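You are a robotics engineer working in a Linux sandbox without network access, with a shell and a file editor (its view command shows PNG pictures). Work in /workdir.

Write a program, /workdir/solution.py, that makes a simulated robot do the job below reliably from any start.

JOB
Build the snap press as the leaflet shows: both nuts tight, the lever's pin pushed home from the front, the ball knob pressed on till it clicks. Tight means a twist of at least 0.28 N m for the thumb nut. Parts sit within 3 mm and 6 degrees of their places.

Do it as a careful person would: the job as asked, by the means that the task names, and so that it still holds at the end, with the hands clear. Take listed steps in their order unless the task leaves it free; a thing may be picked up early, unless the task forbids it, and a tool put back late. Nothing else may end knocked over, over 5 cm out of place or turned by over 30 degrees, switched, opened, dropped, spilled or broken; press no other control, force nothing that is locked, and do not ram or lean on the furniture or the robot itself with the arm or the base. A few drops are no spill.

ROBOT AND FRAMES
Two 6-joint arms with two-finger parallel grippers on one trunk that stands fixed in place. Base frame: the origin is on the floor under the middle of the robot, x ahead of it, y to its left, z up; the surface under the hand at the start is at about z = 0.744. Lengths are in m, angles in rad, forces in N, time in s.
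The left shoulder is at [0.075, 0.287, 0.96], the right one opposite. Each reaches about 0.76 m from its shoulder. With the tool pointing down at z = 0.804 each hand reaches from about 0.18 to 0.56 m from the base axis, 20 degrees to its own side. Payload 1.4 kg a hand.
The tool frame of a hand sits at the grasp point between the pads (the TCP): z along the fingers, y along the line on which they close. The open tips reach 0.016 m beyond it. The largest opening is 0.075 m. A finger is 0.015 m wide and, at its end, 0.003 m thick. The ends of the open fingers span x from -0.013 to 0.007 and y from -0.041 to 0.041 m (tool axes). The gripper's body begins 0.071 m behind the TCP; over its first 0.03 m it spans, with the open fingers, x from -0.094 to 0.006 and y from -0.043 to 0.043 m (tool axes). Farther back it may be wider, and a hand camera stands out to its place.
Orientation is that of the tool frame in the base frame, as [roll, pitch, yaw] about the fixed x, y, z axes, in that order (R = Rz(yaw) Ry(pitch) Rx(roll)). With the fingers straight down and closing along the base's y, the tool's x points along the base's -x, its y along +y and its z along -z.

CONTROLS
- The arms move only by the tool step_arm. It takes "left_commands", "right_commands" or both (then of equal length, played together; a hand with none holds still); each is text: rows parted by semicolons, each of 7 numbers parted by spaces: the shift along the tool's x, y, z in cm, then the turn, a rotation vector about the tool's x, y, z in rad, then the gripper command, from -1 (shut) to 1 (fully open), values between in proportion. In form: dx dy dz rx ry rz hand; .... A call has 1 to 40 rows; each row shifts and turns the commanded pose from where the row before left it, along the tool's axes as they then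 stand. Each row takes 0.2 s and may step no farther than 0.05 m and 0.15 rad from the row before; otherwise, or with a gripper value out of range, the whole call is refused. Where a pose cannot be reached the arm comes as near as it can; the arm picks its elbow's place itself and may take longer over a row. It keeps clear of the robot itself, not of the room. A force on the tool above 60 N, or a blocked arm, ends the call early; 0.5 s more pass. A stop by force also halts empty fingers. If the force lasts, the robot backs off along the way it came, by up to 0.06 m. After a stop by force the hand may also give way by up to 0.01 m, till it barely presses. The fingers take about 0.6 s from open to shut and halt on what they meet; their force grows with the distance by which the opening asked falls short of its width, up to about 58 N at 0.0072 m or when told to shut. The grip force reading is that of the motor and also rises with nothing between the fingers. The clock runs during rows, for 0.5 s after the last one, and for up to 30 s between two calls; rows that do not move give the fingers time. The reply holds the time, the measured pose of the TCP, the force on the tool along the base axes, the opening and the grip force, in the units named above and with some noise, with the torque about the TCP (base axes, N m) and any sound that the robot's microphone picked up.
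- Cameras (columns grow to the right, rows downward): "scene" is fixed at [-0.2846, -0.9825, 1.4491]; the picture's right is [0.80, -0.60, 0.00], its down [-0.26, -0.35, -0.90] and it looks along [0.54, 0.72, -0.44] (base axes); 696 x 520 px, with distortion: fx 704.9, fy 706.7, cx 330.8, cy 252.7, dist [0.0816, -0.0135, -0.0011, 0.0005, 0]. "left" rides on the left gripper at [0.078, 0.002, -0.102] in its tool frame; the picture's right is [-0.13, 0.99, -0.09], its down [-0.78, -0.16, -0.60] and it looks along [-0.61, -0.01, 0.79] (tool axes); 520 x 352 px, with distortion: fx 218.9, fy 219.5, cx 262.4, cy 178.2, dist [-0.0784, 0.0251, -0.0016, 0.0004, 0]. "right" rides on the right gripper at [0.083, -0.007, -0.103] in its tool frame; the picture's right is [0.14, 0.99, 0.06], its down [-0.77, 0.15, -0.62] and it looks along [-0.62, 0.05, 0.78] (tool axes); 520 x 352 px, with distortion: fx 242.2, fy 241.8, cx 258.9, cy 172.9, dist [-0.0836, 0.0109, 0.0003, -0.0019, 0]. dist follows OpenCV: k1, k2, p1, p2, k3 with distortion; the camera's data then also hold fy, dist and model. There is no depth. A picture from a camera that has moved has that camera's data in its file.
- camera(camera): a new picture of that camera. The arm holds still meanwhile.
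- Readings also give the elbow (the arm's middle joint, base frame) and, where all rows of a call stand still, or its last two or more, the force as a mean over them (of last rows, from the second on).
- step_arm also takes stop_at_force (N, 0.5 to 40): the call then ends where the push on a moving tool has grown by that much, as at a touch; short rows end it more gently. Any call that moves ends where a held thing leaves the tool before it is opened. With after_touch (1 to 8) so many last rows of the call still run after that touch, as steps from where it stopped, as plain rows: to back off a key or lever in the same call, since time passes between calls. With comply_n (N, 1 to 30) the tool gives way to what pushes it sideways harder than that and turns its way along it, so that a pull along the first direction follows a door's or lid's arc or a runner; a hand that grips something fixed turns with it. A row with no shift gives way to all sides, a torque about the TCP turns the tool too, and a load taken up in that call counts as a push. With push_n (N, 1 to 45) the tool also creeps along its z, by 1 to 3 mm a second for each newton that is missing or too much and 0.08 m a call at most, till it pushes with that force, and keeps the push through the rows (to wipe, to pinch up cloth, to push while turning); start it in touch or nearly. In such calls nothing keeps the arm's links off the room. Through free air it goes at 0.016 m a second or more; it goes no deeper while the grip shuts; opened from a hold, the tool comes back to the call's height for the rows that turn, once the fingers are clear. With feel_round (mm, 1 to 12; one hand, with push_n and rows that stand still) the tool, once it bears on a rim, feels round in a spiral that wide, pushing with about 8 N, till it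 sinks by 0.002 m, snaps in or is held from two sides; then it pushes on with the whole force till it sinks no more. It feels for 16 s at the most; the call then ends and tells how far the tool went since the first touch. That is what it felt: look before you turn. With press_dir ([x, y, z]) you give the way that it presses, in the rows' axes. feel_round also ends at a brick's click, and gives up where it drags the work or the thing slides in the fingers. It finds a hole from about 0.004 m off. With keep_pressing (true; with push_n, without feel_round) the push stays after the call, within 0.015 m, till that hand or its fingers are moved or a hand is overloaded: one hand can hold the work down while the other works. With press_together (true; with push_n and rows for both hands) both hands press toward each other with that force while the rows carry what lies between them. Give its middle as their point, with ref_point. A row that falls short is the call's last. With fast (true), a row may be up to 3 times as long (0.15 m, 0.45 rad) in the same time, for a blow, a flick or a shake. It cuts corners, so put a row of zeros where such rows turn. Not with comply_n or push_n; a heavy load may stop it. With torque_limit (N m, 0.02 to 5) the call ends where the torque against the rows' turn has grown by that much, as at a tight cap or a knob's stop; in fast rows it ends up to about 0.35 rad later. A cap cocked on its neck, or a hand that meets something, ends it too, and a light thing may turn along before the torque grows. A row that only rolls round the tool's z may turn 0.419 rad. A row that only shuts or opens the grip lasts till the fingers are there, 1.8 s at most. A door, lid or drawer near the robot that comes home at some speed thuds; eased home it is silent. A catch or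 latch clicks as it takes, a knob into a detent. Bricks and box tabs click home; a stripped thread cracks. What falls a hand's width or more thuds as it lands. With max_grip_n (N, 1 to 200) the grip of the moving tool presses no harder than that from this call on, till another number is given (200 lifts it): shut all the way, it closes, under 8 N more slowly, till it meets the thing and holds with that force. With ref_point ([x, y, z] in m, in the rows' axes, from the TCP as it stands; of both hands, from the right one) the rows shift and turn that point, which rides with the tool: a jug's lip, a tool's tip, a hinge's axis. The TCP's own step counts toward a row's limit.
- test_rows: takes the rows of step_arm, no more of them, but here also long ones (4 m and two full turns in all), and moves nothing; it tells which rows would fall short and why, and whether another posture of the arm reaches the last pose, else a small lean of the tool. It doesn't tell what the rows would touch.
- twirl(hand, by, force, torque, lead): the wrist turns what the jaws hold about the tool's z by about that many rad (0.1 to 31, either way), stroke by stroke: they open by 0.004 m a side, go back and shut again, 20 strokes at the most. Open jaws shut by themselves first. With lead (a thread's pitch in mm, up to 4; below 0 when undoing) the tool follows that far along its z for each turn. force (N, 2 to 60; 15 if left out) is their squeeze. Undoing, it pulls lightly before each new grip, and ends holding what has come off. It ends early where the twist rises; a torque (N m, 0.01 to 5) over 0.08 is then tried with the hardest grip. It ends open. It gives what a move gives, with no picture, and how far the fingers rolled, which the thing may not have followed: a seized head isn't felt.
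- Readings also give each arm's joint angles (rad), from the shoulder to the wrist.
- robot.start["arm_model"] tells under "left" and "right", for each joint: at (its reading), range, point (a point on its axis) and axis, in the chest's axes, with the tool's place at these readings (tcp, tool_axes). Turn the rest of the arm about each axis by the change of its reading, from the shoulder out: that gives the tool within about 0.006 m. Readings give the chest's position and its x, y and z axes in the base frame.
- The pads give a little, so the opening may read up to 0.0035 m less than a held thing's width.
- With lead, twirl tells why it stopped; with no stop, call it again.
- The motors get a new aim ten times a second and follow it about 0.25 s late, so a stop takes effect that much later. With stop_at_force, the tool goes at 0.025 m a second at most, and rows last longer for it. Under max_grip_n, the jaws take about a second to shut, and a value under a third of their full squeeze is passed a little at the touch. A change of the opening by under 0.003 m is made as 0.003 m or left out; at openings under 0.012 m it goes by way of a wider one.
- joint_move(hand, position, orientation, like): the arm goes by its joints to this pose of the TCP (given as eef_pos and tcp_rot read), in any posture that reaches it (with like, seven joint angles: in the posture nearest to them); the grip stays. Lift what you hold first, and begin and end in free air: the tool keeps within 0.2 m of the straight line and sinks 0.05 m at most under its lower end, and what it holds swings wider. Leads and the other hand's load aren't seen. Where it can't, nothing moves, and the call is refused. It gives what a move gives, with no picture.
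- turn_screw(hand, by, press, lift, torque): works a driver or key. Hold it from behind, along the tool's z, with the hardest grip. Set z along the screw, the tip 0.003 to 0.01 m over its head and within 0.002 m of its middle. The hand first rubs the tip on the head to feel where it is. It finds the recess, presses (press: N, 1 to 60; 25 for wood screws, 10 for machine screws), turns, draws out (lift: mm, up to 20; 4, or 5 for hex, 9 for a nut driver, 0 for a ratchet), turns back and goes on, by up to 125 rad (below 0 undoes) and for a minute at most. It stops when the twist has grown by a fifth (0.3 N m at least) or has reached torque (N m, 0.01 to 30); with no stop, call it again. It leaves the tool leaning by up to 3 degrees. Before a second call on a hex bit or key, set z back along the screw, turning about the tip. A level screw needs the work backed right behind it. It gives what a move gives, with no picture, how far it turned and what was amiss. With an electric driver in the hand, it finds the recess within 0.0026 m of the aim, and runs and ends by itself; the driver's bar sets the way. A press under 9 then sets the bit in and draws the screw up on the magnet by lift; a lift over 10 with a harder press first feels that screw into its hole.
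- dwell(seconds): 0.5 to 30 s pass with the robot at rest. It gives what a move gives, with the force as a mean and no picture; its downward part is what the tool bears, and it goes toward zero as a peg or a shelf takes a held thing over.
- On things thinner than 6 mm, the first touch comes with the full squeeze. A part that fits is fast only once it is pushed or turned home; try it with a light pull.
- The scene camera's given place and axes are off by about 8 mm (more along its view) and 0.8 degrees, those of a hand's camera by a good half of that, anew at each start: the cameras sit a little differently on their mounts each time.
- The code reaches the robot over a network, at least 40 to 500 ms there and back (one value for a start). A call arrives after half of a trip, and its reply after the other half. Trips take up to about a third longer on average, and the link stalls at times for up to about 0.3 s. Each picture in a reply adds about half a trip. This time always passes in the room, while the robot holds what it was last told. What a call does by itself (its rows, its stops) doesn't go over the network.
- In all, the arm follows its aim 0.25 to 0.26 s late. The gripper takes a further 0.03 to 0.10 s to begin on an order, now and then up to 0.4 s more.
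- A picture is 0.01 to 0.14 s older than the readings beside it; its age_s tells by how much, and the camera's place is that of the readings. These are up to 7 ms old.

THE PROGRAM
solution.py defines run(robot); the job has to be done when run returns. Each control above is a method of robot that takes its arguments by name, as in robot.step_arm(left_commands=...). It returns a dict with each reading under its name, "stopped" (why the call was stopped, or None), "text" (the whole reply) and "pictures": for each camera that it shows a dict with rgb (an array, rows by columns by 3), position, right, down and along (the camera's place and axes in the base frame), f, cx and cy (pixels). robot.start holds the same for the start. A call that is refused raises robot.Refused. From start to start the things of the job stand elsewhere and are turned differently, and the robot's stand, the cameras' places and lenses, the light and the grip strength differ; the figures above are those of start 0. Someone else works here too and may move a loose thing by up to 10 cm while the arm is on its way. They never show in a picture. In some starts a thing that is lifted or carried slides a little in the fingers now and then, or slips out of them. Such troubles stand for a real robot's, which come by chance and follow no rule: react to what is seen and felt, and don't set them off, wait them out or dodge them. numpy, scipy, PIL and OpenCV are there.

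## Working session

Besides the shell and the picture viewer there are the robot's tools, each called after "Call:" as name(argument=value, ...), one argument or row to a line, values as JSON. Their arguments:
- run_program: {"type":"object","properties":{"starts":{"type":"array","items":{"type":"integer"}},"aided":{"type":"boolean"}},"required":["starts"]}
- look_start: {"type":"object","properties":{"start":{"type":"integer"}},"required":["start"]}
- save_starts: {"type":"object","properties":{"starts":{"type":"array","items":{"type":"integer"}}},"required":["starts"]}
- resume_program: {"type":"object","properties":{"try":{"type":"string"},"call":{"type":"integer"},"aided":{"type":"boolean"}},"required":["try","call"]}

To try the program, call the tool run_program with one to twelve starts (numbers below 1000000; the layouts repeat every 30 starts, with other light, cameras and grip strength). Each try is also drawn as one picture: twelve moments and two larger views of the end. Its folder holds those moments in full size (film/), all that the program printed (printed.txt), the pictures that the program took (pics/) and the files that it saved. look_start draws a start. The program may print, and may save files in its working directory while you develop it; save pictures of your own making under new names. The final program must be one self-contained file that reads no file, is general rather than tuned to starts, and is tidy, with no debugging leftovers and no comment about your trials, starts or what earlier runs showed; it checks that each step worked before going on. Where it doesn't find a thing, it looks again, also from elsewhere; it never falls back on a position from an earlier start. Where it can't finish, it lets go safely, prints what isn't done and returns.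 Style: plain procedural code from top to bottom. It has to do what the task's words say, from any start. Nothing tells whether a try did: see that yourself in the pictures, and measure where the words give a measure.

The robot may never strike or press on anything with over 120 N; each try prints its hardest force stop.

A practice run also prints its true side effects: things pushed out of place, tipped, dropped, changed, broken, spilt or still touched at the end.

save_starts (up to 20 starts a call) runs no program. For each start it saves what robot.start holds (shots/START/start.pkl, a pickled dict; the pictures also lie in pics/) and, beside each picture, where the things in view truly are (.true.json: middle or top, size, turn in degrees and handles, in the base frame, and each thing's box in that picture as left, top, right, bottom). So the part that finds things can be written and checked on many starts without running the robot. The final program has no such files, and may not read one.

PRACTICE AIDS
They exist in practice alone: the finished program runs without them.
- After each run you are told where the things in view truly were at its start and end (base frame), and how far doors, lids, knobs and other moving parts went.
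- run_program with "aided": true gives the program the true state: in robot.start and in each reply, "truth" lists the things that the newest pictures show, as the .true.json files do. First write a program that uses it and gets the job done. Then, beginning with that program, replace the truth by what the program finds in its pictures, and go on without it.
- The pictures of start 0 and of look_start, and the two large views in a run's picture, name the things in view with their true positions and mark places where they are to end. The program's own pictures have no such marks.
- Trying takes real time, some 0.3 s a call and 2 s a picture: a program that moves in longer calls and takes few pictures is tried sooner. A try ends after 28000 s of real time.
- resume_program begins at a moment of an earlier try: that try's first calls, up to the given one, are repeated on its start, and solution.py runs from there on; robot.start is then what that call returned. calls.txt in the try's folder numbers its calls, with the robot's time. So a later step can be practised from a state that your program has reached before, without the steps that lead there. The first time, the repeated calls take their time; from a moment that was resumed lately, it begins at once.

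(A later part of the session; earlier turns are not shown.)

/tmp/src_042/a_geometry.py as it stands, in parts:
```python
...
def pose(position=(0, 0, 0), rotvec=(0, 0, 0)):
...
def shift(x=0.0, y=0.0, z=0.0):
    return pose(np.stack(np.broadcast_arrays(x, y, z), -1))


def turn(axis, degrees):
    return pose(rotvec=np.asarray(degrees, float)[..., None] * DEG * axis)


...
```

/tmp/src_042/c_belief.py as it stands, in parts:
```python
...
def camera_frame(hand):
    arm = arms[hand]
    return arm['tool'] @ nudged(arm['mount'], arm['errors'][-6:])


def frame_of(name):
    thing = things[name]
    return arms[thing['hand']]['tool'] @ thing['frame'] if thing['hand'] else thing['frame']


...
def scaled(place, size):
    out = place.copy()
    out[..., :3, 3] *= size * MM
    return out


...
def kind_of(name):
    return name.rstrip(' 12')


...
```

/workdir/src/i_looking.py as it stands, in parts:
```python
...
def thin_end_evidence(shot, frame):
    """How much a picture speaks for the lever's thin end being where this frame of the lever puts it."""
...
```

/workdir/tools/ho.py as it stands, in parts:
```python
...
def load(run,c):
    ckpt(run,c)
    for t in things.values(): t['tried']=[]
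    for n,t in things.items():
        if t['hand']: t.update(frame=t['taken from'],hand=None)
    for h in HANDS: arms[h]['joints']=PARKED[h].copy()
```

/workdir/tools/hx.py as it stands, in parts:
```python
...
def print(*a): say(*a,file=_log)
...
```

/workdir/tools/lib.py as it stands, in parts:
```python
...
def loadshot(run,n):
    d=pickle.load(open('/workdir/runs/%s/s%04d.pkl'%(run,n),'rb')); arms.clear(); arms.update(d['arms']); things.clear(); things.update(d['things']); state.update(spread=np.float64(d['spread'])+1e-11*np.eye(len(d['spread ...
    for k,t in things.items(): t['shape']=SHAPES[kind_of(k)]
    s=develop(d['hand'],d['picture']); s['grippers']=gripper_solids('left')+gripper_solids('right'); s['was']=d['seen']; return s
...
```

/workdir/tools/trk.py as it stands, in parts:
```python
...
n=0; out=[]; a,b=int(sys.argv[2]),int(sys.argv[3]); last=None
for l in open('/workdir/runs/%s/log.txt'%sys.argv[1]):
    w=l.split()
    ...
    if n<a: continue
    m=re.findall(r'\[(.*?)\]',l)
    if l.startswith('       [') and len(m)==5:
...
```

```bash
cd /workdir/tools; cat > /tmp/q.py <<'E'
from lib import *
import re
rows=[]
for d in sorted(glob.glob('/workdir/runs/04[013]_*')):
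    L=open(d+'/log.txt').read().split('\n'); last=None; pend=None
    for l in L:
        if l.startswith('   look'): last=int(l.split()[1])
        m=re.findall(r'\[(.*?)\]',l)
        if l.startswith('       [') and len(m)==5:
            f=[float(x) for x in m[1].split()]
            if f[2]==-2.5 and f[0]==0 and f[1]==0 and (pend is None or pend[0]!=last):
                if pend: rows.append(pend[1]+[0])
                s=pickle.load(open(d+'/s%04d.pkl'%last,'rb')); n=[k for k in SEATS if s['things'][k]['hand']][-1]
                if n=='pin' and not any(x.startswith('   place') for x in L[:L.index(l)]): n='lever'
                h=s['things'][n]['hand'] or 'left'; q=s['arms'][h]['joints']; pend=(last,[kind_of(n),q[2],1.535-abs(q[3]),np.arccos(-s['arms'][h]['tool'][2,2])/DEG])
        if l.startswith('entered') and pend: rows.append(pend[1]+[1]); pend=None
for name,sel in (('nut',lambda k:k=='nut'),('other',lambda k:k not in('nut','lever','pin'))):
    R=np.array([r[1:] for r in rows if sel(r[0])])
    for c,lab,edges in ((0,'q3',(-2,-.9,-.7,-.5,-.2,.3,2)),(1,'j4room',(-1,.15,.3,.6,2)),(2,'tilt',(0,12,25,35,50,120))):
        print(name,lab,' '.join('<%g:%d/%d'%(b,R[(R[:,c]>=a)&(R[:,c]<b),3].sum(),((R[:,c]>=a)&(R[:,c]<b)).sum()) for a,b in zip(edges,edges[1:])))
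E
python - < /tmp/q.py & python - <<'E'
from lib import *
for run in ['043_start%d'%k for k in (75,74,79,63,65,67,68,69,70,71,72)]+['041_start%d'%k for k in (30,37,40,48,52,54,56,57,58,64,66)]:
    log=open('/workdir/runs/%s/log.txt'%run).read().split('\n'); k=[i for i,l in enumerate(log) if l.startswith('pick lever')][0]
    ns=[int(l.split()[1]) for l in log[k:] if l.startswith('   look')][:8]; E=[]
    for n in ns:
        s=loadshot(run,n); s['camera']=camera_frame(s['hand']); F=frame_of('lever')
        E.append([thin_end_evidence(s,f) for f in F@scaled(np.array([pose(),*shift(y=np.arange(98,153,3))@turn(EZ,180)]),things['lever']['size'])])
    E=np.array(E); g=lambda e:'%.1f/%.1f'%(e[0],e[1:].max())
    print(run[-2:],g(E[0]),g(E[:3].sum(0)),'h',g(E[3]),g(E[4:6].sum(0)),g(E[6:8].sum(0)),end=' | ')
E
wait
```

```text
nut q3 <-0.9:3/8 <-0.7:7/19 <-0.5:13/29 <-0.2:24/55 <0.3:17/29 <2:2/4
nut j4room <0.15:2/10 <0.3:6/16 <0.6:26/60 <2:32/58
nut tilt <12:7/16 <25:25/65 <35:23/47 <50:8/13 <120:3/3
other q3 <-0.9:2/3 <-0.7:10/13 <-0.5:38/44 <-0.2:158/170 <0.3:100/112 <2:34/81
other j4room <0.15:3/14 <0.3:10/13 <0.6:109/132 <2:220/264
other tilt <12:46/61 <25:119/124 <35:87/88 <50:57/78 <120:33/72
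75 -1.9/2.3 -4.7/7.8 h 0.0/3.2 -2.5/6.6 -5.7/3.0 | 74 -0.2/1.4 -0.7/4.7 h 0.0/2.3 -1.7/3.3 -0.6/0.0 | 79 2.2/1.2 7.1/1.7 h 3.0/0.5 5.5/0.9 5.4/0.2 | 63 1.5/1.2 2.7/3.1 h 0.0/0.4 1.0/-0.6 1.6/-0.8 | 65 1.2/1.5 2.2/1.9 h 0.0/0.6 3.0/0.9 2.5/-0.2 | 67 1.9/0.6 3.7/1.0 h 0.0/0.8 0.9/-0.4 1.3/-1.8 | 68 1.3/-0.1 4.7/0.8 h 0.0/0.7 -1.9/-4.0 2.1/-0.0 | 69 1.0/0.6 1.3/1.1 h 0.0/-0.4 0.0/-0.3 0.0/-0.8 | 70 1.5/0.3 4.3/0.4 h 0.9/0.0 3.5/-0.2 3.6/-0.5 | 71 0.9/1.1 0.9/3.9 h 0.0/1.5 0.0/-1.4 0.0/0.0 | 72 2.4/0.4 7.8/0.8 h 1.8/0.0 2.8/1.6 3.6/1.9 | 30 1.8/0.7 6.1/1.0 h 1.6/0.9 4.6/-0.1 4.9/0.5 | 37 1.3/0.5 2.7/0.8 h 0.0/0.0 2.0/-1.0 0.0/-1.1 | 40 1.2/1.1 0.4/2.5 h 0.0/1.0 0.0/-2.0 0.0/-1.0 | 48 1.1/0.9 3.5/2.1 h 0.0/0.7 0.0/-1.2 0.0/-1.3 | 52 1.7/0.8 4.3/0.8 h 1.8/0.4 2.6/-0.2 2.7/0.4 | 54 1.1/1.7 1.4/2.8 h 0.0/0.6 1.6/-0.1 1.3/-0.1 | 56 0.4/0.2 2.7/0.8 h 1.5/0.4 3.7/-1.7 3.9/-1.2 | 57 1.9/-0.0 4.0/-0.6 h 0.0/-0.5 0.9/-0.1 0.7/-0.7 | 58 2.1/0.8 4.9/0.7 h 2.0/0.6 -3.0/-5.6 2.1/-0.5 | 64 0.5/-0.7 2.3/-0.5 h 0.0/0.3 0.0/-0.5 0.0/0.3 | 66 1.3/1.2 2.0/2.1 h 0.5/0.4 0.0/0.0 1.9/0.0 | 
```

```bash
cd /workdir; ls; wc -l src/*
```

```text
pics
runs
shots
solution.py
solution_042.txt
src
start0
survey
tools
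view
   161 src/a_geometry.py
   127 src/b_shapes.py
   193 src/c_belief.py
   219 src/d_vision.py
   144 src/e_search.py
    95 src/f_motion.py
   119 src/g_clear.py
   250 src/h_grasps.py
   234 src/i_looking.py
   278 src/j_handling.py
   125 src/k_fitting.py
    66 src/l_nuts.py
   184 src/m_job.py
  2195 total
```

```bash
cd /workdir; cat src/i_looking.py src/j_handling.py
```

```text
# ---------------------------------------------------------------- looking

ROUGH = ('leaflet', 'parts board', 'other board')
FAINT = ('spring', 'nut')
VIEWS = {'left': ((-0.07, 0.17, 0), (-0.05, 0.31, 0), (0.04, 0.33, 20)), 'right': ((-0.05, -0.22, 0), (0.04, -0.31, 20), (-0.03, -0.42, 8))}
SCANS = np.array([[(-0.1, 0.02, 0), (-0.1, 0.22, 0), (0.07, 0.2, 0), (0.13, 0.37, 0), (-0.05, 0.39, 0)],
                  [(-0.1, -0.13, 0), (-0.1, -0.33, 0), (0.08, -0.22, 0), (0.13, -0.4, 0), (-0.05, -0.47, 0)]])


def arrive(hand, joints):
    """Takes an arm to a posture if a free way leads there, by a detour if it is stopped."""
    for detour in (False, True, True):
        stops = free_way(hand, joints, detour)
        if stops is None or follow(hand, through(stops, STRIDE)) or np.abs(arms[hand]['joints'] - joints).max() < 0.07:
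            return stops is not None
    raise Trouble('the %s arm was stopped' % hand)


def go(hand, joints):
    if not arrive(hand, joints):
        raise Trouble('the %s arm finds no free way' % hand)


def park(hand):
    if np.abs(arms[hand]['joints'] - rest_posture(hand)).max() > 0.1:
        go(hand, PARKED[hand])


def look(hand, names=None):
    """Takes a picture and fits things to it."""
    shot = develop(hand, state['robot'].camera(camera=hand)['pictures'][hand])
    if not held_by(hand):
        fit_fingers(shot)
    refit([shot], names)
    return shot


def refit(shots, names=None):
    now = state['readings']
    for shot in shots:
        take_readings(shot['readings'])
        shot['grippers'] = gripper_solids('left') + gripper_solids('right')
        shot['camera'] = camera_frame(shot['hand'])
        for name in sorted(present() if names is None else names, key=lambda name: not is_anchor(shot, name)):
            if kind_of(name) not in ROUGH and shot['seen'].get(name, 0) <= 0.4:
                if (fit_thing(shot, name) or 1) <= 0.4 and is_anchor(shot, name):
                    slots = arms[shot['hand']]['slots'][PLAY]
                    state['spread'][slots, slots] += np.square([0.003] + [0.002] * 3 + [0.008] * 3)
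                    fit_thing(shot, name)
    take_readings(now)


def face(hand, points, nearest, unlike=(), without=(), beside=None, steepness=-1):
    """Tries to take a camera to where it sees the points well, and from another side than the cameras in unlike."""
    arm, centre, count = arms[hand], points.mean(0), 2500
    tools = pointing(*RANDOM.uniform((-110, -10, -60), (110, 70, 60), (count, 3)).T)
    distances = nearest + RANDOM.uniform(0, 0.4, count) ** 2
    rays = unit(RANDOM.uniform((-0.7, -0.52, 1), (0.7, -0.22, 1), (count, 3))) * distances[:, None]
    tools = pose(centre) @ tools @ pose(-apply(arm['mount'], rays))
    joints, eyes = joints_wanted(hand, tools), (tools @ arm['mount'])[:, :3, 3]
    merit = (room_to_move(joints) > 0.08) / distances / (6 + length(joints - arm['joints']))
    merit *= ramp(unit(eyes - centre)[:, 2], steepness - 0.45, steepness)
    for camera in unlike:
        merit *= length(np.cross(unit(eyes - centre), unit(camera[:3, 3] - centre)))
    merit[merit > 0] *= ramp(gaps_of(hand, joints[merit > 0], arm['opening'], beside=beside)[0].min(1), 0.018, 0.03)
    best = np.argsort(-merit)[:40]
    bodies = all_bodies(without) + gripper_solids(OTHER[hand])
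    merit = merit[best] * [0.1 + np.mean(depth_behind(eyes[k], points, bodies, 2) < 0.003) for k in best]
    return any(merit[k] > 0 and arrive(hand, joints[best[k]]) for k in best_apart(merit, joints[best], 3))


def free_hands(spot):
    return sorted((hand for hand in HANDS if not held_by(hand)), key=lambda hand: length(spot - FOOT[hand]))


def look_at(name, points, distance, shots, steepness):
    """Adds a picture of where a part may be, from another side than the last ones."""
    for hand in free_hands(points[0]):
        park(OTHER[hand])
        arms[hand]['opening'] = OPEN
        if face(hand, points, distance, [shot['camera'] for shot in shots[-2:]], [name], steepness=steepness):
            shots.append(look(hand, [other for other in present() if other != name]))
            return True
    return False


def look_from(hand, x, y, pitch):
    """A view from high up, given from the middle of the base."""
    place = np.maximum(frame_of('base')[:2, 3] + (x, y), (0.25, -1))
    heading = np.arctan2(*(place - FOOT[hand][:2])[::-1]) / DEG
    go(hand, within_reach(joints_for(hand, shift(*place, table_height() + 0.2) @ pointing(heading / 3, pitch))))
    return look(hand)


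def meet_base(hand):
    """Looks for the base from the start, then from further places."""
    side, shots = np.sign(FOOT[hand][1]), []
    arms[hand]['opening'] = OPEN
    for x, y in ((0.31, 0.11), (0.36, 0.1), (0.33, 0.17), (0.27, 0.1), (0.38, 0.13)):
        goal = joints_for(hand, shift(x, 0.03 + side * y, 0.98) @ pointing(-side * 15, 12))
        follow(hand, between(arms[hand]['joints'], goal, STRIDE))
        shots.append(look(hand, []))
        if len(shots) > 1 and find_base(hand, shots[-2:]):
            refit(shots)
            return shots
    raise Trouble('the base is not to be seen')


def home_of(name):
    """Where to search for a part that stands in the rack or on the peg board."""
    board, height = ('peg board', 24) if kind_of(name) in ('spring', 'nut') else ('rack', 36)
    middle = frame_of(board)[:2, 3] - frame_of('base')[:2, 3]
    half = np.abs(frame_of(board)[:2, 1]) * (SHAPES[board]['high'][1] - 22) * MM + 0.005
    return dict(low=middle - half, high=middle + half, height=height, yaws=[0])


def find_all(left, right):
    """Finds every thing in the pictures of the left and the right hand."""
    refit(left + right)
    find('leaflet 1', left + right, (0.06, -0.12), (0.18, 0.06), yaws=(-6, -2, 2, 6))
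    find('leaflet 2', left + right, (0, -0.76), (0.2, -0.62), yaws=(-6, -2, 2, 6))
    for name in ('spring 1', 'spring 2'):
        find(name, right, (-0.14, -0.45), (0.06, -0.1), height=24, yaws=[0])
    middle = (frame_of('spring 1') + frame_of('spring 2'))[:2, 3] / 2 - frame_of('base')[:2, 3]
    find('peg board', right, middle - (0.02, 0.05), middle + (0.02, 0.05))
    find('rack', right, (-0.02, -0.4), (0.15, -0.15))
    for name in ('nut 1', 'nut 2', 'lower die', 'ram', 'pin'):
        find(name, right, **home_of(name))
    find('parts board', left, (-0.15, 0.12), (0.1, 0.42), yaws=range(-45, 46, 9))
    find('other board', right, (-0.18, -0.65), (0.08, -0.38))
    refit(left + right)
    for name in ('head', 'guide bar', 'lever', 'die table'):
        find(name, left, (-0.2, -0.1 * (name == 'head')), (0.3, 0.5))
        confirm(name, left)
    for name in ('fence', 'knob'):
        find(name, right, (-0.2, -0.55), (0.3, 0))
        confirm(name, right)
    find('parts board', left, (-0.15, 0.12), (0.1, 0.42), yaws=range(-45, 46, 9))


def survey():
    left, right = meet_base('left'), meet_base('right')
    left += [look_from('left', *view) for view in VIEWS['left']]
    right += [look_from('right', *view) for view in VIEWS['right']]
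    find_all(left, right)


def stands_free(name):
    points = apply(frame_of(name), things[name]['shape']['inside'] * things[name]['size'] * MM)
    return np.mean(gaps_to_room(points, 0, [name, 'parts board']) > 0) > 0.6


def shares_of(name, shots):
    """Fits a thing anew to the pictures that have it in view; gives the share of its edges that fit in each."""
    for shot in shots:
        shot['seen'].pop(name, None)
    refit(shots, [name])
    return [shot['seen'][name] for shot in shots if name in shot['seen']]


def thin_end_evidence(shot, frame):
    """How much a picture speaks for the lever's thin end being where this frame of the lever puts it."""
    form, size = things['lever']['shape'], things['lever']['size']
    edges = visible_edges(shot, form['edges'][form['edges'][:, 1] > 112], frame, size, all_bodies(['lever']) + [(form['solids'], frame, size)])
    if len(edges) < 12:
        return 0
    share = fit_edges(shot, edges, inverse(shot['camera']) @ frame, size, np.diag(doubt_of(1, 1, 0, 0) ** 2))[3]
    return (share - 0.4) * np.sqrt(len(edges))


def end_for_end(lever):
    return frame_of(lever) @ scaled(shift(y=101) @ turn(EZ, 180), things[lever]['size'])


def seems_reversed(name, shots):
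    return name == 'lever' and sum(thin_end_evidence(shot, end_for_end(name)) - thin_end_evidence(shot, frame_of(name)) for shot in shots) > 1.5


def confirm(name, shots, least=0.44):
    """Whether the pictures show a thing where it is believed to be; if not, it counts as lost."""
    shares = shares_of(name, shots)
    if seems_reversed(name, shots):
        things[name]['frame'] = end_for_end(name)
        loosen(name, doubt_of(1, 1, 1, 1))
        shares = shares_of(name, shots)
    things[name]['lost'] = not shares or max(shares) + np.mean(shares) < 2 * least or not (is_engaged(name) or stands_free(name))
    print('confirm', name, np.round(shares, 2), rel(name).round(1))
    return not things[name]['lost']


def find_in_seat(name, shots, expected=True):
    """Looks whether a part is in its seat or on the way down to it."""
    support, place, mouths = SEATS[name]
    places = place @ shift(z=np.arange(-1, mouths[0], 0.5))
    things[name]['lost'] = True
    for shot in shots:
        prepare_search(shot, things[name]['shape']['colour'])
    merit = likeness(kind_of(name), shots, placed(support, places), things[name]['size'], 1.3, 300)
    believe_on(name, support, places[merit.argmax()], np.abs(in_axes_of(place).T @ doubt_of(0.5, 1.5, 2, 1)))
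    return confirm(name, shots, 0.3 if expected and kind_of(name) in FAINT else 0.42)


def find_near(name, shots, spot, reach):
    """Keeps the best of several searches round a spot, if a picture from a new side bears it out."""
    middle, found = spot[:2] - frame_of('base')[:2, 3], []
    searches = [dict(low=middle - reach, high=middle + reach, tumbled=k > 1) for k in range(5)]
    for options in searches + [home_of(name)] * (kind_of(name) in ON_PEGS):
        merit = find(name, shots[-7:], **options) * (0.9 if options.get('tumbled') else 1)
        found.append((merit * stands_free(name), snapshot()))
    merit, saved = max(found, key=lambda entry: entry[0])
    recall(saved)
    things[name]['lost'] = merit < 0.07
    print('find_near', name, np.round([entry[0] for entry in found], 2), frame_of(name)[:3, 3], frame_of(name)[2, :3])
    if name in present() and confirm(name, shots) and look_at(name, thing_beads(name, frame_of(name))[0], 0.16, shots, 0.8):
        confirm(name, shots[-1:])
    return name in present()


def seek(name):
    """Finds a part that is not where it was thought to be: from nearby, else all over the table."""
    spot, shots = np.r_[frame_of(name)[:2, 3], table_height() + 0.03], []
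    at_seat = length((frame_of(name) - seat_of(name))[:2, 3]) < 0.04 and things[SEATS[name][0]]['built']
    for distance in (0.18, 0.22, 0.3, 0.34):
        look_at(name, (seat_of(name)[:3, 3] if at_seat else spot)[None], distance, shots, 0.6 if at_seat else 0.85)
        if len(shots) > 1 and (at_seat and find_in_seat(name, shots, things[name]['fast']) or find_near(name, shots, spot, 0.65 * distance)):
            return
    for spots in sorted(apply(frame_of('base'), SCANS), key=lambda spots: length(spots.mean(0) - spot)):
        for point in spots + RANDOM.normal(size=spots.shape) * (0.02, 0.02, 0):
            look_at(name, point[None], 0.26, shots, 0.85)
        if find_near(name, shots, spots.mean(0) + 0.05 * EX, np.array([0.25, 0.33])):
            return
    things[name]['frame'] = pose(spot)


# ---------------------------------------------------------------- taking and setting down

LEVER_PLAY = doubt_of(0, 0, 1.5, 1.5)
DRAWN_BY = {'die table': [(0, 0, 10)], 'fence': [(0, 28, 27), (0, -28, 27)]}


def widest_opening(hand, tool, least):
    """How far the fingers can open at a pose without coming close to anything."""
    openings = np.minimum(least + np.arange(0, 0.017, 0.002), OPEN)
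    gaps = np.hstack([gaps_of(hand, np.tile(joints_wanted(hand, backed_off(tool, distance)), (len(openings), 1)), openings)[0]
                      for distance in (0, 0.02, 0.035)])
    return openings[(gaps > np.minimum(gaps[0], 0.008) - 0.0005).all(1).cumprod().sum() - 1]


def close_in(hand, tool, tolerance):
    """Glides to a pose, and again while the fingers stand to one side of it."""
    for _ in range(4):
        glide(hand, tool, 0.005)
        if abs((tool - arms[hand]['tool'])[:3, 3] @ tool[:3, 1]) < tolerance:
            break


def first_view(hand, tool):
    """A posture some way behind a grasp in which the arm keeps clear of the room."""
    shifts = RANDOM.normal(size=(60, 3)) * np.linspace(0, 0.03, 60)[:, None]
    views = within_reach(joints_wanted(hand, pose(shifts) @ backed_off(tool, 0.09)))
    gaps = gaps_of(hand, views, arms[hand]['opening'])[0].min(1)
    return views[np.argmax(np.minimum(gaps, 0.016) - 0.1 * length(shifts))]


def approach(name, hand, grasp, opening):
    """Brings the fingers to a thing, looking on the way whether it is still there."""
    arm, loose, shots = arms[hand], not things[name]['hand'], []
    if loose:
        park(OTHER[hand])
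    arm['opening'] = min(opening + 0.02, OPEN)
    for distance, least in ((0.09, 0.4), (0.035, 0.35), (0.005, 0.25)):
        tool = frame_of(name) @ grasp
        if distance > 0.05:
            go(hand, first_view(hand, tool))
        elif distance > 0.01:
            arm['opening'] = opening and widest_opening(hand, tool, opening)
            go(hand, joints_wanted(hand, backed_off(tool, distance)))
        else:
            for stage in (0.024, 0.014, distance):
                close_in(hand, backed_off(tool, stage), (arm['opening'] - opening) / 4 + 0.0015)
        shots.append(look(hand))
        if shots[-1]['seen'].get(name, 1) <= least - 0.08 * (kind_of(name) in FAINT) or loose and seems_reversed(name, shots):
            things[name]['lost'] = loose
            glide(hand, backed_off(arm['tool'], max(0.035 - distance, 0)), 0.008)
            raise Trouble('the %s is not where it was' % name)
    for _ in range(3):
        if length((frame_of(name) @ grasp - arm['tool'])[:3, 3]) > 0.002:
            glide(hand, frame_of(name) @ grasp, 0.003)


def withdraw(hand, opening):
    set_jaws(hand, opening)
    glide(hand, backed_off(arms[hand]['tool'], 0.035), 0.008)


def grip(name, hold):
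    hand, grasp, width = hold['hand'], hold['grasp'], hold['width']
    arm, thing = arms[hand], things[name]
    set_jaws(hand, 0)
    print('grip', name, hand, 'w %.1f %.1f s %.3f' % (width * 1000, arm['width'] * 1000, things[name]['size']), ((frame_of(name) @ hold['entry'] - arm['tool'])[:3, 3] * 1000).round(1))
    if not -0.004 < arm['width'] - width < 0.002:
        withdraw(hand, hold['opening'])
        thing['lost'] = not thing['hand']
        raise Trouble('the fingers missed the ' + name)
    if name == 'die table' and abs(arm['width'] - 0.052 * thing['size']) < 0.002:
        fuse(slopes_of(name)[6:], np.log([(arm['width'] + 0.00085) / 0.052 / thing['size']]), 0.002)
    slopes = tool_slopes(hand, frame_of(name)[:3, 3])
    slopes[:6], slopes[6] = 0, slopes_of(name)[6]
    miss = difference(inverse(arm['tool']) @ frame_of(name) @ hold['entry'], pose()) * (1, 0, 1, 0, 1, 0)
    believe(name, arm['tool'] @ nudged(pose(), miss) @ inverse(grasp), thing['size'], slopes, np.array([1, 0.4, 1, 10, 20, 10, 0]) * MM, hand)


def follow_slide(name, shots):
    """Fits a held thing to pictures; where it fits badly, tries whether it has slid or turned in the fingers."""
    before, shares = snapshot(), shares_of(name, shots)
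    if min(shares, default=1) <= 0.4:
        guesses = [(max(np.mean(shares) + 0.1, 0.46), snapshot())]
        for x, z, angle in RANDOM.normal(size=(50, 3)) * (0.002, 0.002, 16):
            recall(before)
            things[name]['frame'] = shift(x, 0, PAD + z) @ turn(EY, angle) @ shift(z=-PAD) @ things[name]['frame']
            loosen(name, np.array([2, 0.3, 2, 10, 70, 10, 0]) * MM)
            guesses.append((sum(shares_of(name, shots)[:len(shares)]) / len(shares) - abs(angle) / 1000, snapshot()))
        print('slid?', name, np.round(shares, 2), np.round([guesses[0][0], max(guess[0] for guess in guesses[1:])], 2))
        recall(max(guesses, key=lambda guess: guess[0])[1])


def watch(name, hands):
    """Looks how a held thing sits in the fingers and by the press."""
    held = things[name]['frame']
    if name == 'knob':
        loosen('lever', LEVER_PLAY)
    shots = [look(hand, [other for other in things if things[other]['built']]) for hand in hands]
    loosen(name, doubt_of(0.05, 0.05, 0.1, 0.1))
    follow_slide(name, sorted(shots, key=lambda shot: shot['hand'] != things[name]['hand']))
    if abs(difference(things[name]['frame'], held)[4]) > 10 * DEG:
        raise Trouble('the %s has turned in the fingers' % name)


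def pick_up(name, hold):
    hand = hold['hand']
    print('pick', name, hand, round(hold['cost'], 1), 'skew %.0f' % (length(difference(hold['entry'], hold['grasp'])[3:]) / DEG))
    if np.isinf(hold['cost']):
        raise Trouble('no grasp reaches the ' + name)
    approach(name, hand, hold['entry'], hold['opening'])
    lift, things[name]['taken from'] = lift_for(name), frame_of(name)
    grip(name, hold)
    glide(hand, pose(lift) @ arms[hand]['tool'], 0.005, np.zeros(6))
    watch(name, [hand])


def let_go(name, hands):
    """Opens the hand and draws it back; gives what the hands see then."""
    hand = things[name]['hand']
    believe(name, frame_of(name), things[name]['size'], slopes_of(name), doubt_of(1, 1, 1.5, 1.5))
    glide(hand, arms[hand]['tool'], load=np.zeros(6))
    withdraw(hand, arms[hand]['width'] + 2 * JAW_PLAY)
    return [look(hand, [other for other in present() if other != name]) for hand in hands]


def put_down(name, frame):
    hand = things[name]['hand']
    park(OTHER[hand])
    go(hand, joints_wanted(hand, tool_for(name, shift(z=0.02) @ frame)))
    watch(name, [hand])
    for height in (0.008, -0.003):
        glide(hand, tool_for(name, shift(z=height) @ frame), 0.004, np.zeros(6))
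    shots = let_go(name, [hand])
    believe(name, frame, things[name]['size'], slopes_of('base', frame[:3, 3]), doubt_of(3, 0.5, 1, 3))
    confirm(name, shots)


def tool_for(name, frame):
    return frame @ inverse(things[name]['frame'])


def set_aside(name, limit=np.inf):
    """Sets a held part down where it is best taken up again, unless that costs more than a limit."""
    hand, choices = things[name]['hand'], [(1000, things[name]['taken from'])]
    if is_engaged(name):
        draw_back(name)
    for enough in (4, 5, 7, 10, 30):
        _, places, onward = onward_costs(name, True)
        costs, tools = costs_at(name, hand, places, 0.02 * EZ, inverse(things[name]['frame'])[None], np.array([arms[hand]['width']]))
        choices += zip(costs[:, 0] + np.minimum(onward, 100), tools[:, 0] @ things[name]['frame'])
        cost, frame = min(choices, key=lambda choice: choice[0])
        if cost < enough:
            break
    print('aside', name, round(cost, 1))
    if cost < limit:
        put_down(name, frame)
    return cost < limit


def empty_hands(keep):
    for name in reversed(SEATS):
        if things[name]['hand'] and name not in keep:
            set_aside(name)


def hand_over(name):
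    """Passes a held part to the other hand, if they can meet."""
    giver = things[name]['hand']
    empty_hands([name])
    offer, hold = meeting(name)
    if hold:
        park(hold['hand'])
        go(giver, offer)
        watch(name, [giver])
        approach(name, hold['hand'], hold['entry'], hold['opening'])
        grip(name, hold)
        withdraw(giver, arms[giver]['width'] + 2 * JAW_PLAY)
        watch(name, [hold['hand'], giver])
    return bool(hold)


def ready_for_seat(name, good):
    """Whether the held thing can reach its seat; if not, it is set down or handed over for a better grasp."""
    hand = things[name]['hand']
    (cost,), (tool,) = costs_at_seat(name, hand, inverse(things[name]['frame'])[None], np.array([arms[hand]['width']]))
    print('carry', name, round(cost, 1))
    if cost > good and (set_aside(name, min(2 * cost, PASSING + 2 * good)) or 2 * cost > PASSING and (hand_over(name) or set_aside(name, 2 * cost))):
        return False
    things[name]['frame'] = inverse(tool) @ seat_of(name)
    return True


def draw_near(name):
    """Draws a part that no grasp reaches towards the robot, with the shut fingertips in one of its holes."""
    frame, count = frame_of(name), 4000
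    hand = min(HANDS, key=lambda hand: length(frame[:3, 3] - FOOT[hand]))
    outward = unit((frame[:3, 3] - FOOT[hand]) * (1, 1, 0))
    yaws, pitches, rolls, swerves, spans = RANDOM.uniform((-50, 15, -100, -70, 0.02), (50, 70, 100, 70, 0.08), (count, 5)).T
    holes = apply(frame, np.array(DRAWN_BY[name]) * things[name]['size'] * MM)
    tools = pointing(np.arctan2(outward[1], outward[0]) / DEG + yaws, pitches, rolls)
    tools = pose(RANDOM.choice(holes, count)) @ tools @ shift(-0.005 * np.cos(rolls * DEG), 0, -0.016)
    pulls = apply(turn(EZ, swerves), -outward[None])[:, 0] * spans[:, None]
    costs = cost_of(name, hand, tools, np.zeros(count), pulls) + np.abs(rolls) / 100 + 40 * pulls @ outward
    costs[np.abs(pulls @ frame[:3, 0]) > (0.25 if name == 'fence' else 1) * spans] = np.inf
    room = [gaps_to_room(*thing_beads(name, pose(pulls * part) @ frame), [name], floor=False).min(1) for part in (0, 0.5, 1)]
    costs[np.minimum(*room[1:]) < np.minimum(room[0], 0.012)] = np.inf
    best = costs.argmin()
    print('draw', name, round(costs[best], 1), np.round([yaws[best], pitches[best], rolls[best]]), (pulls[best] * 1000).round())
    if np.isfinite(costs[best]):
        approach(name, hand, inverse(frame) @ shift(z=0.006) @ tools[best], 0)
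        start = frame_of(name) @ inverse(frame) @ tools[best]
        for part in (0, 0.5, 1):
            glide(hand, pose(part * pulls[best]) @ start, 0.004, torques_for(hand, start[:3, 3], -2.5 * EZ))
        glide(hand, shift(z=0.03) @ arms[hand]['tool'], 0.006, np.zeros(6))
        things[name].update(frame=pose(pulls[best]) @ frame, lost=True)


def gap_between(name, frames, other):
    (centres, radii), size = thing_beads(name, frames), things[other]['size'] * MM
    return (distance_to(things[other]['shape']['solids'], apply(inverse(frame_of(other)), centres) / size) * size - radii).min()


def move_away(name):
    hold = hold_for(name, aside=True)
    if hold['cost'] < 30:
        pick_up(name, hold)
        set_aside(name)


def uncover(name):
    """Moves the head, which is large enough to hide a part, so that the part is next sought where the head lay."""
    if 'head' in present() and not things['head']['built']:
        things[name]['frame'] = frame_of('head')
        move_away('head')


def clear_around(name, margin):
    """Sets aside the parts that lie on the base, or nearer than a margin to the way by which a part is lifted."""
    for other in SEATS:
        if other != name and other in present() and not things[other]['built'] and not things[other]['hand'] and not is_engaged(other):
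            lifted = shift(z=np.arange(4, 21, 4) * MM) @ frame_of(name)
            on_base = gap_between(other, shift(z=-0.005) @ frame_of(other), 'base') < -0.0015
            if on_base or gap_between(name, lifted, other) < margin and kind_of(other) not in ON_PEGS:
                move_away(other)


def hold_for(name, aside=False):
    """Finds a good hold on a part; failing that, looks closer, makes room round the part and draws it nearer."""
    for remedy in range(6):
        if remedy == 2:
            empty_hands([])
        if things[name]['lost'] or remedy == 1:
            seek(name)
        if things[name]['lost']:
            empty_hands([])
            uncover(name)
            raise Trouble('the %s is not to be seen' % name)
        if not aside and not is_engaged(name):
            clear_around(name, 0.04 if remedy == 2 else -0.001)
        hold = choose_grasp(name, aside)
        far = name in DRAWN_BY and min(length(frame_of(name)[:2, 3] - at[:2]) for at in FOOT.values()) > 0.54
        if hold['cost'] < (30 if remedy > 3 or remedy and not far else 8):
            break
        if 2 <= remedy < 5 and far:
            draw_near(name)
    return hold


def take(name):
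    """Gets a part into a hand in such a way that it can go to its seat."""
    for good in (2.5, 4, 5, 7, 12, 30):
        if not things[name]['hand']:
            pick_up(name, hold_for(name))
        if is_engaged(name) or ready_for_seat(name, good):
            return
    raise Trouble('the %s does not come to hand' % name)
```

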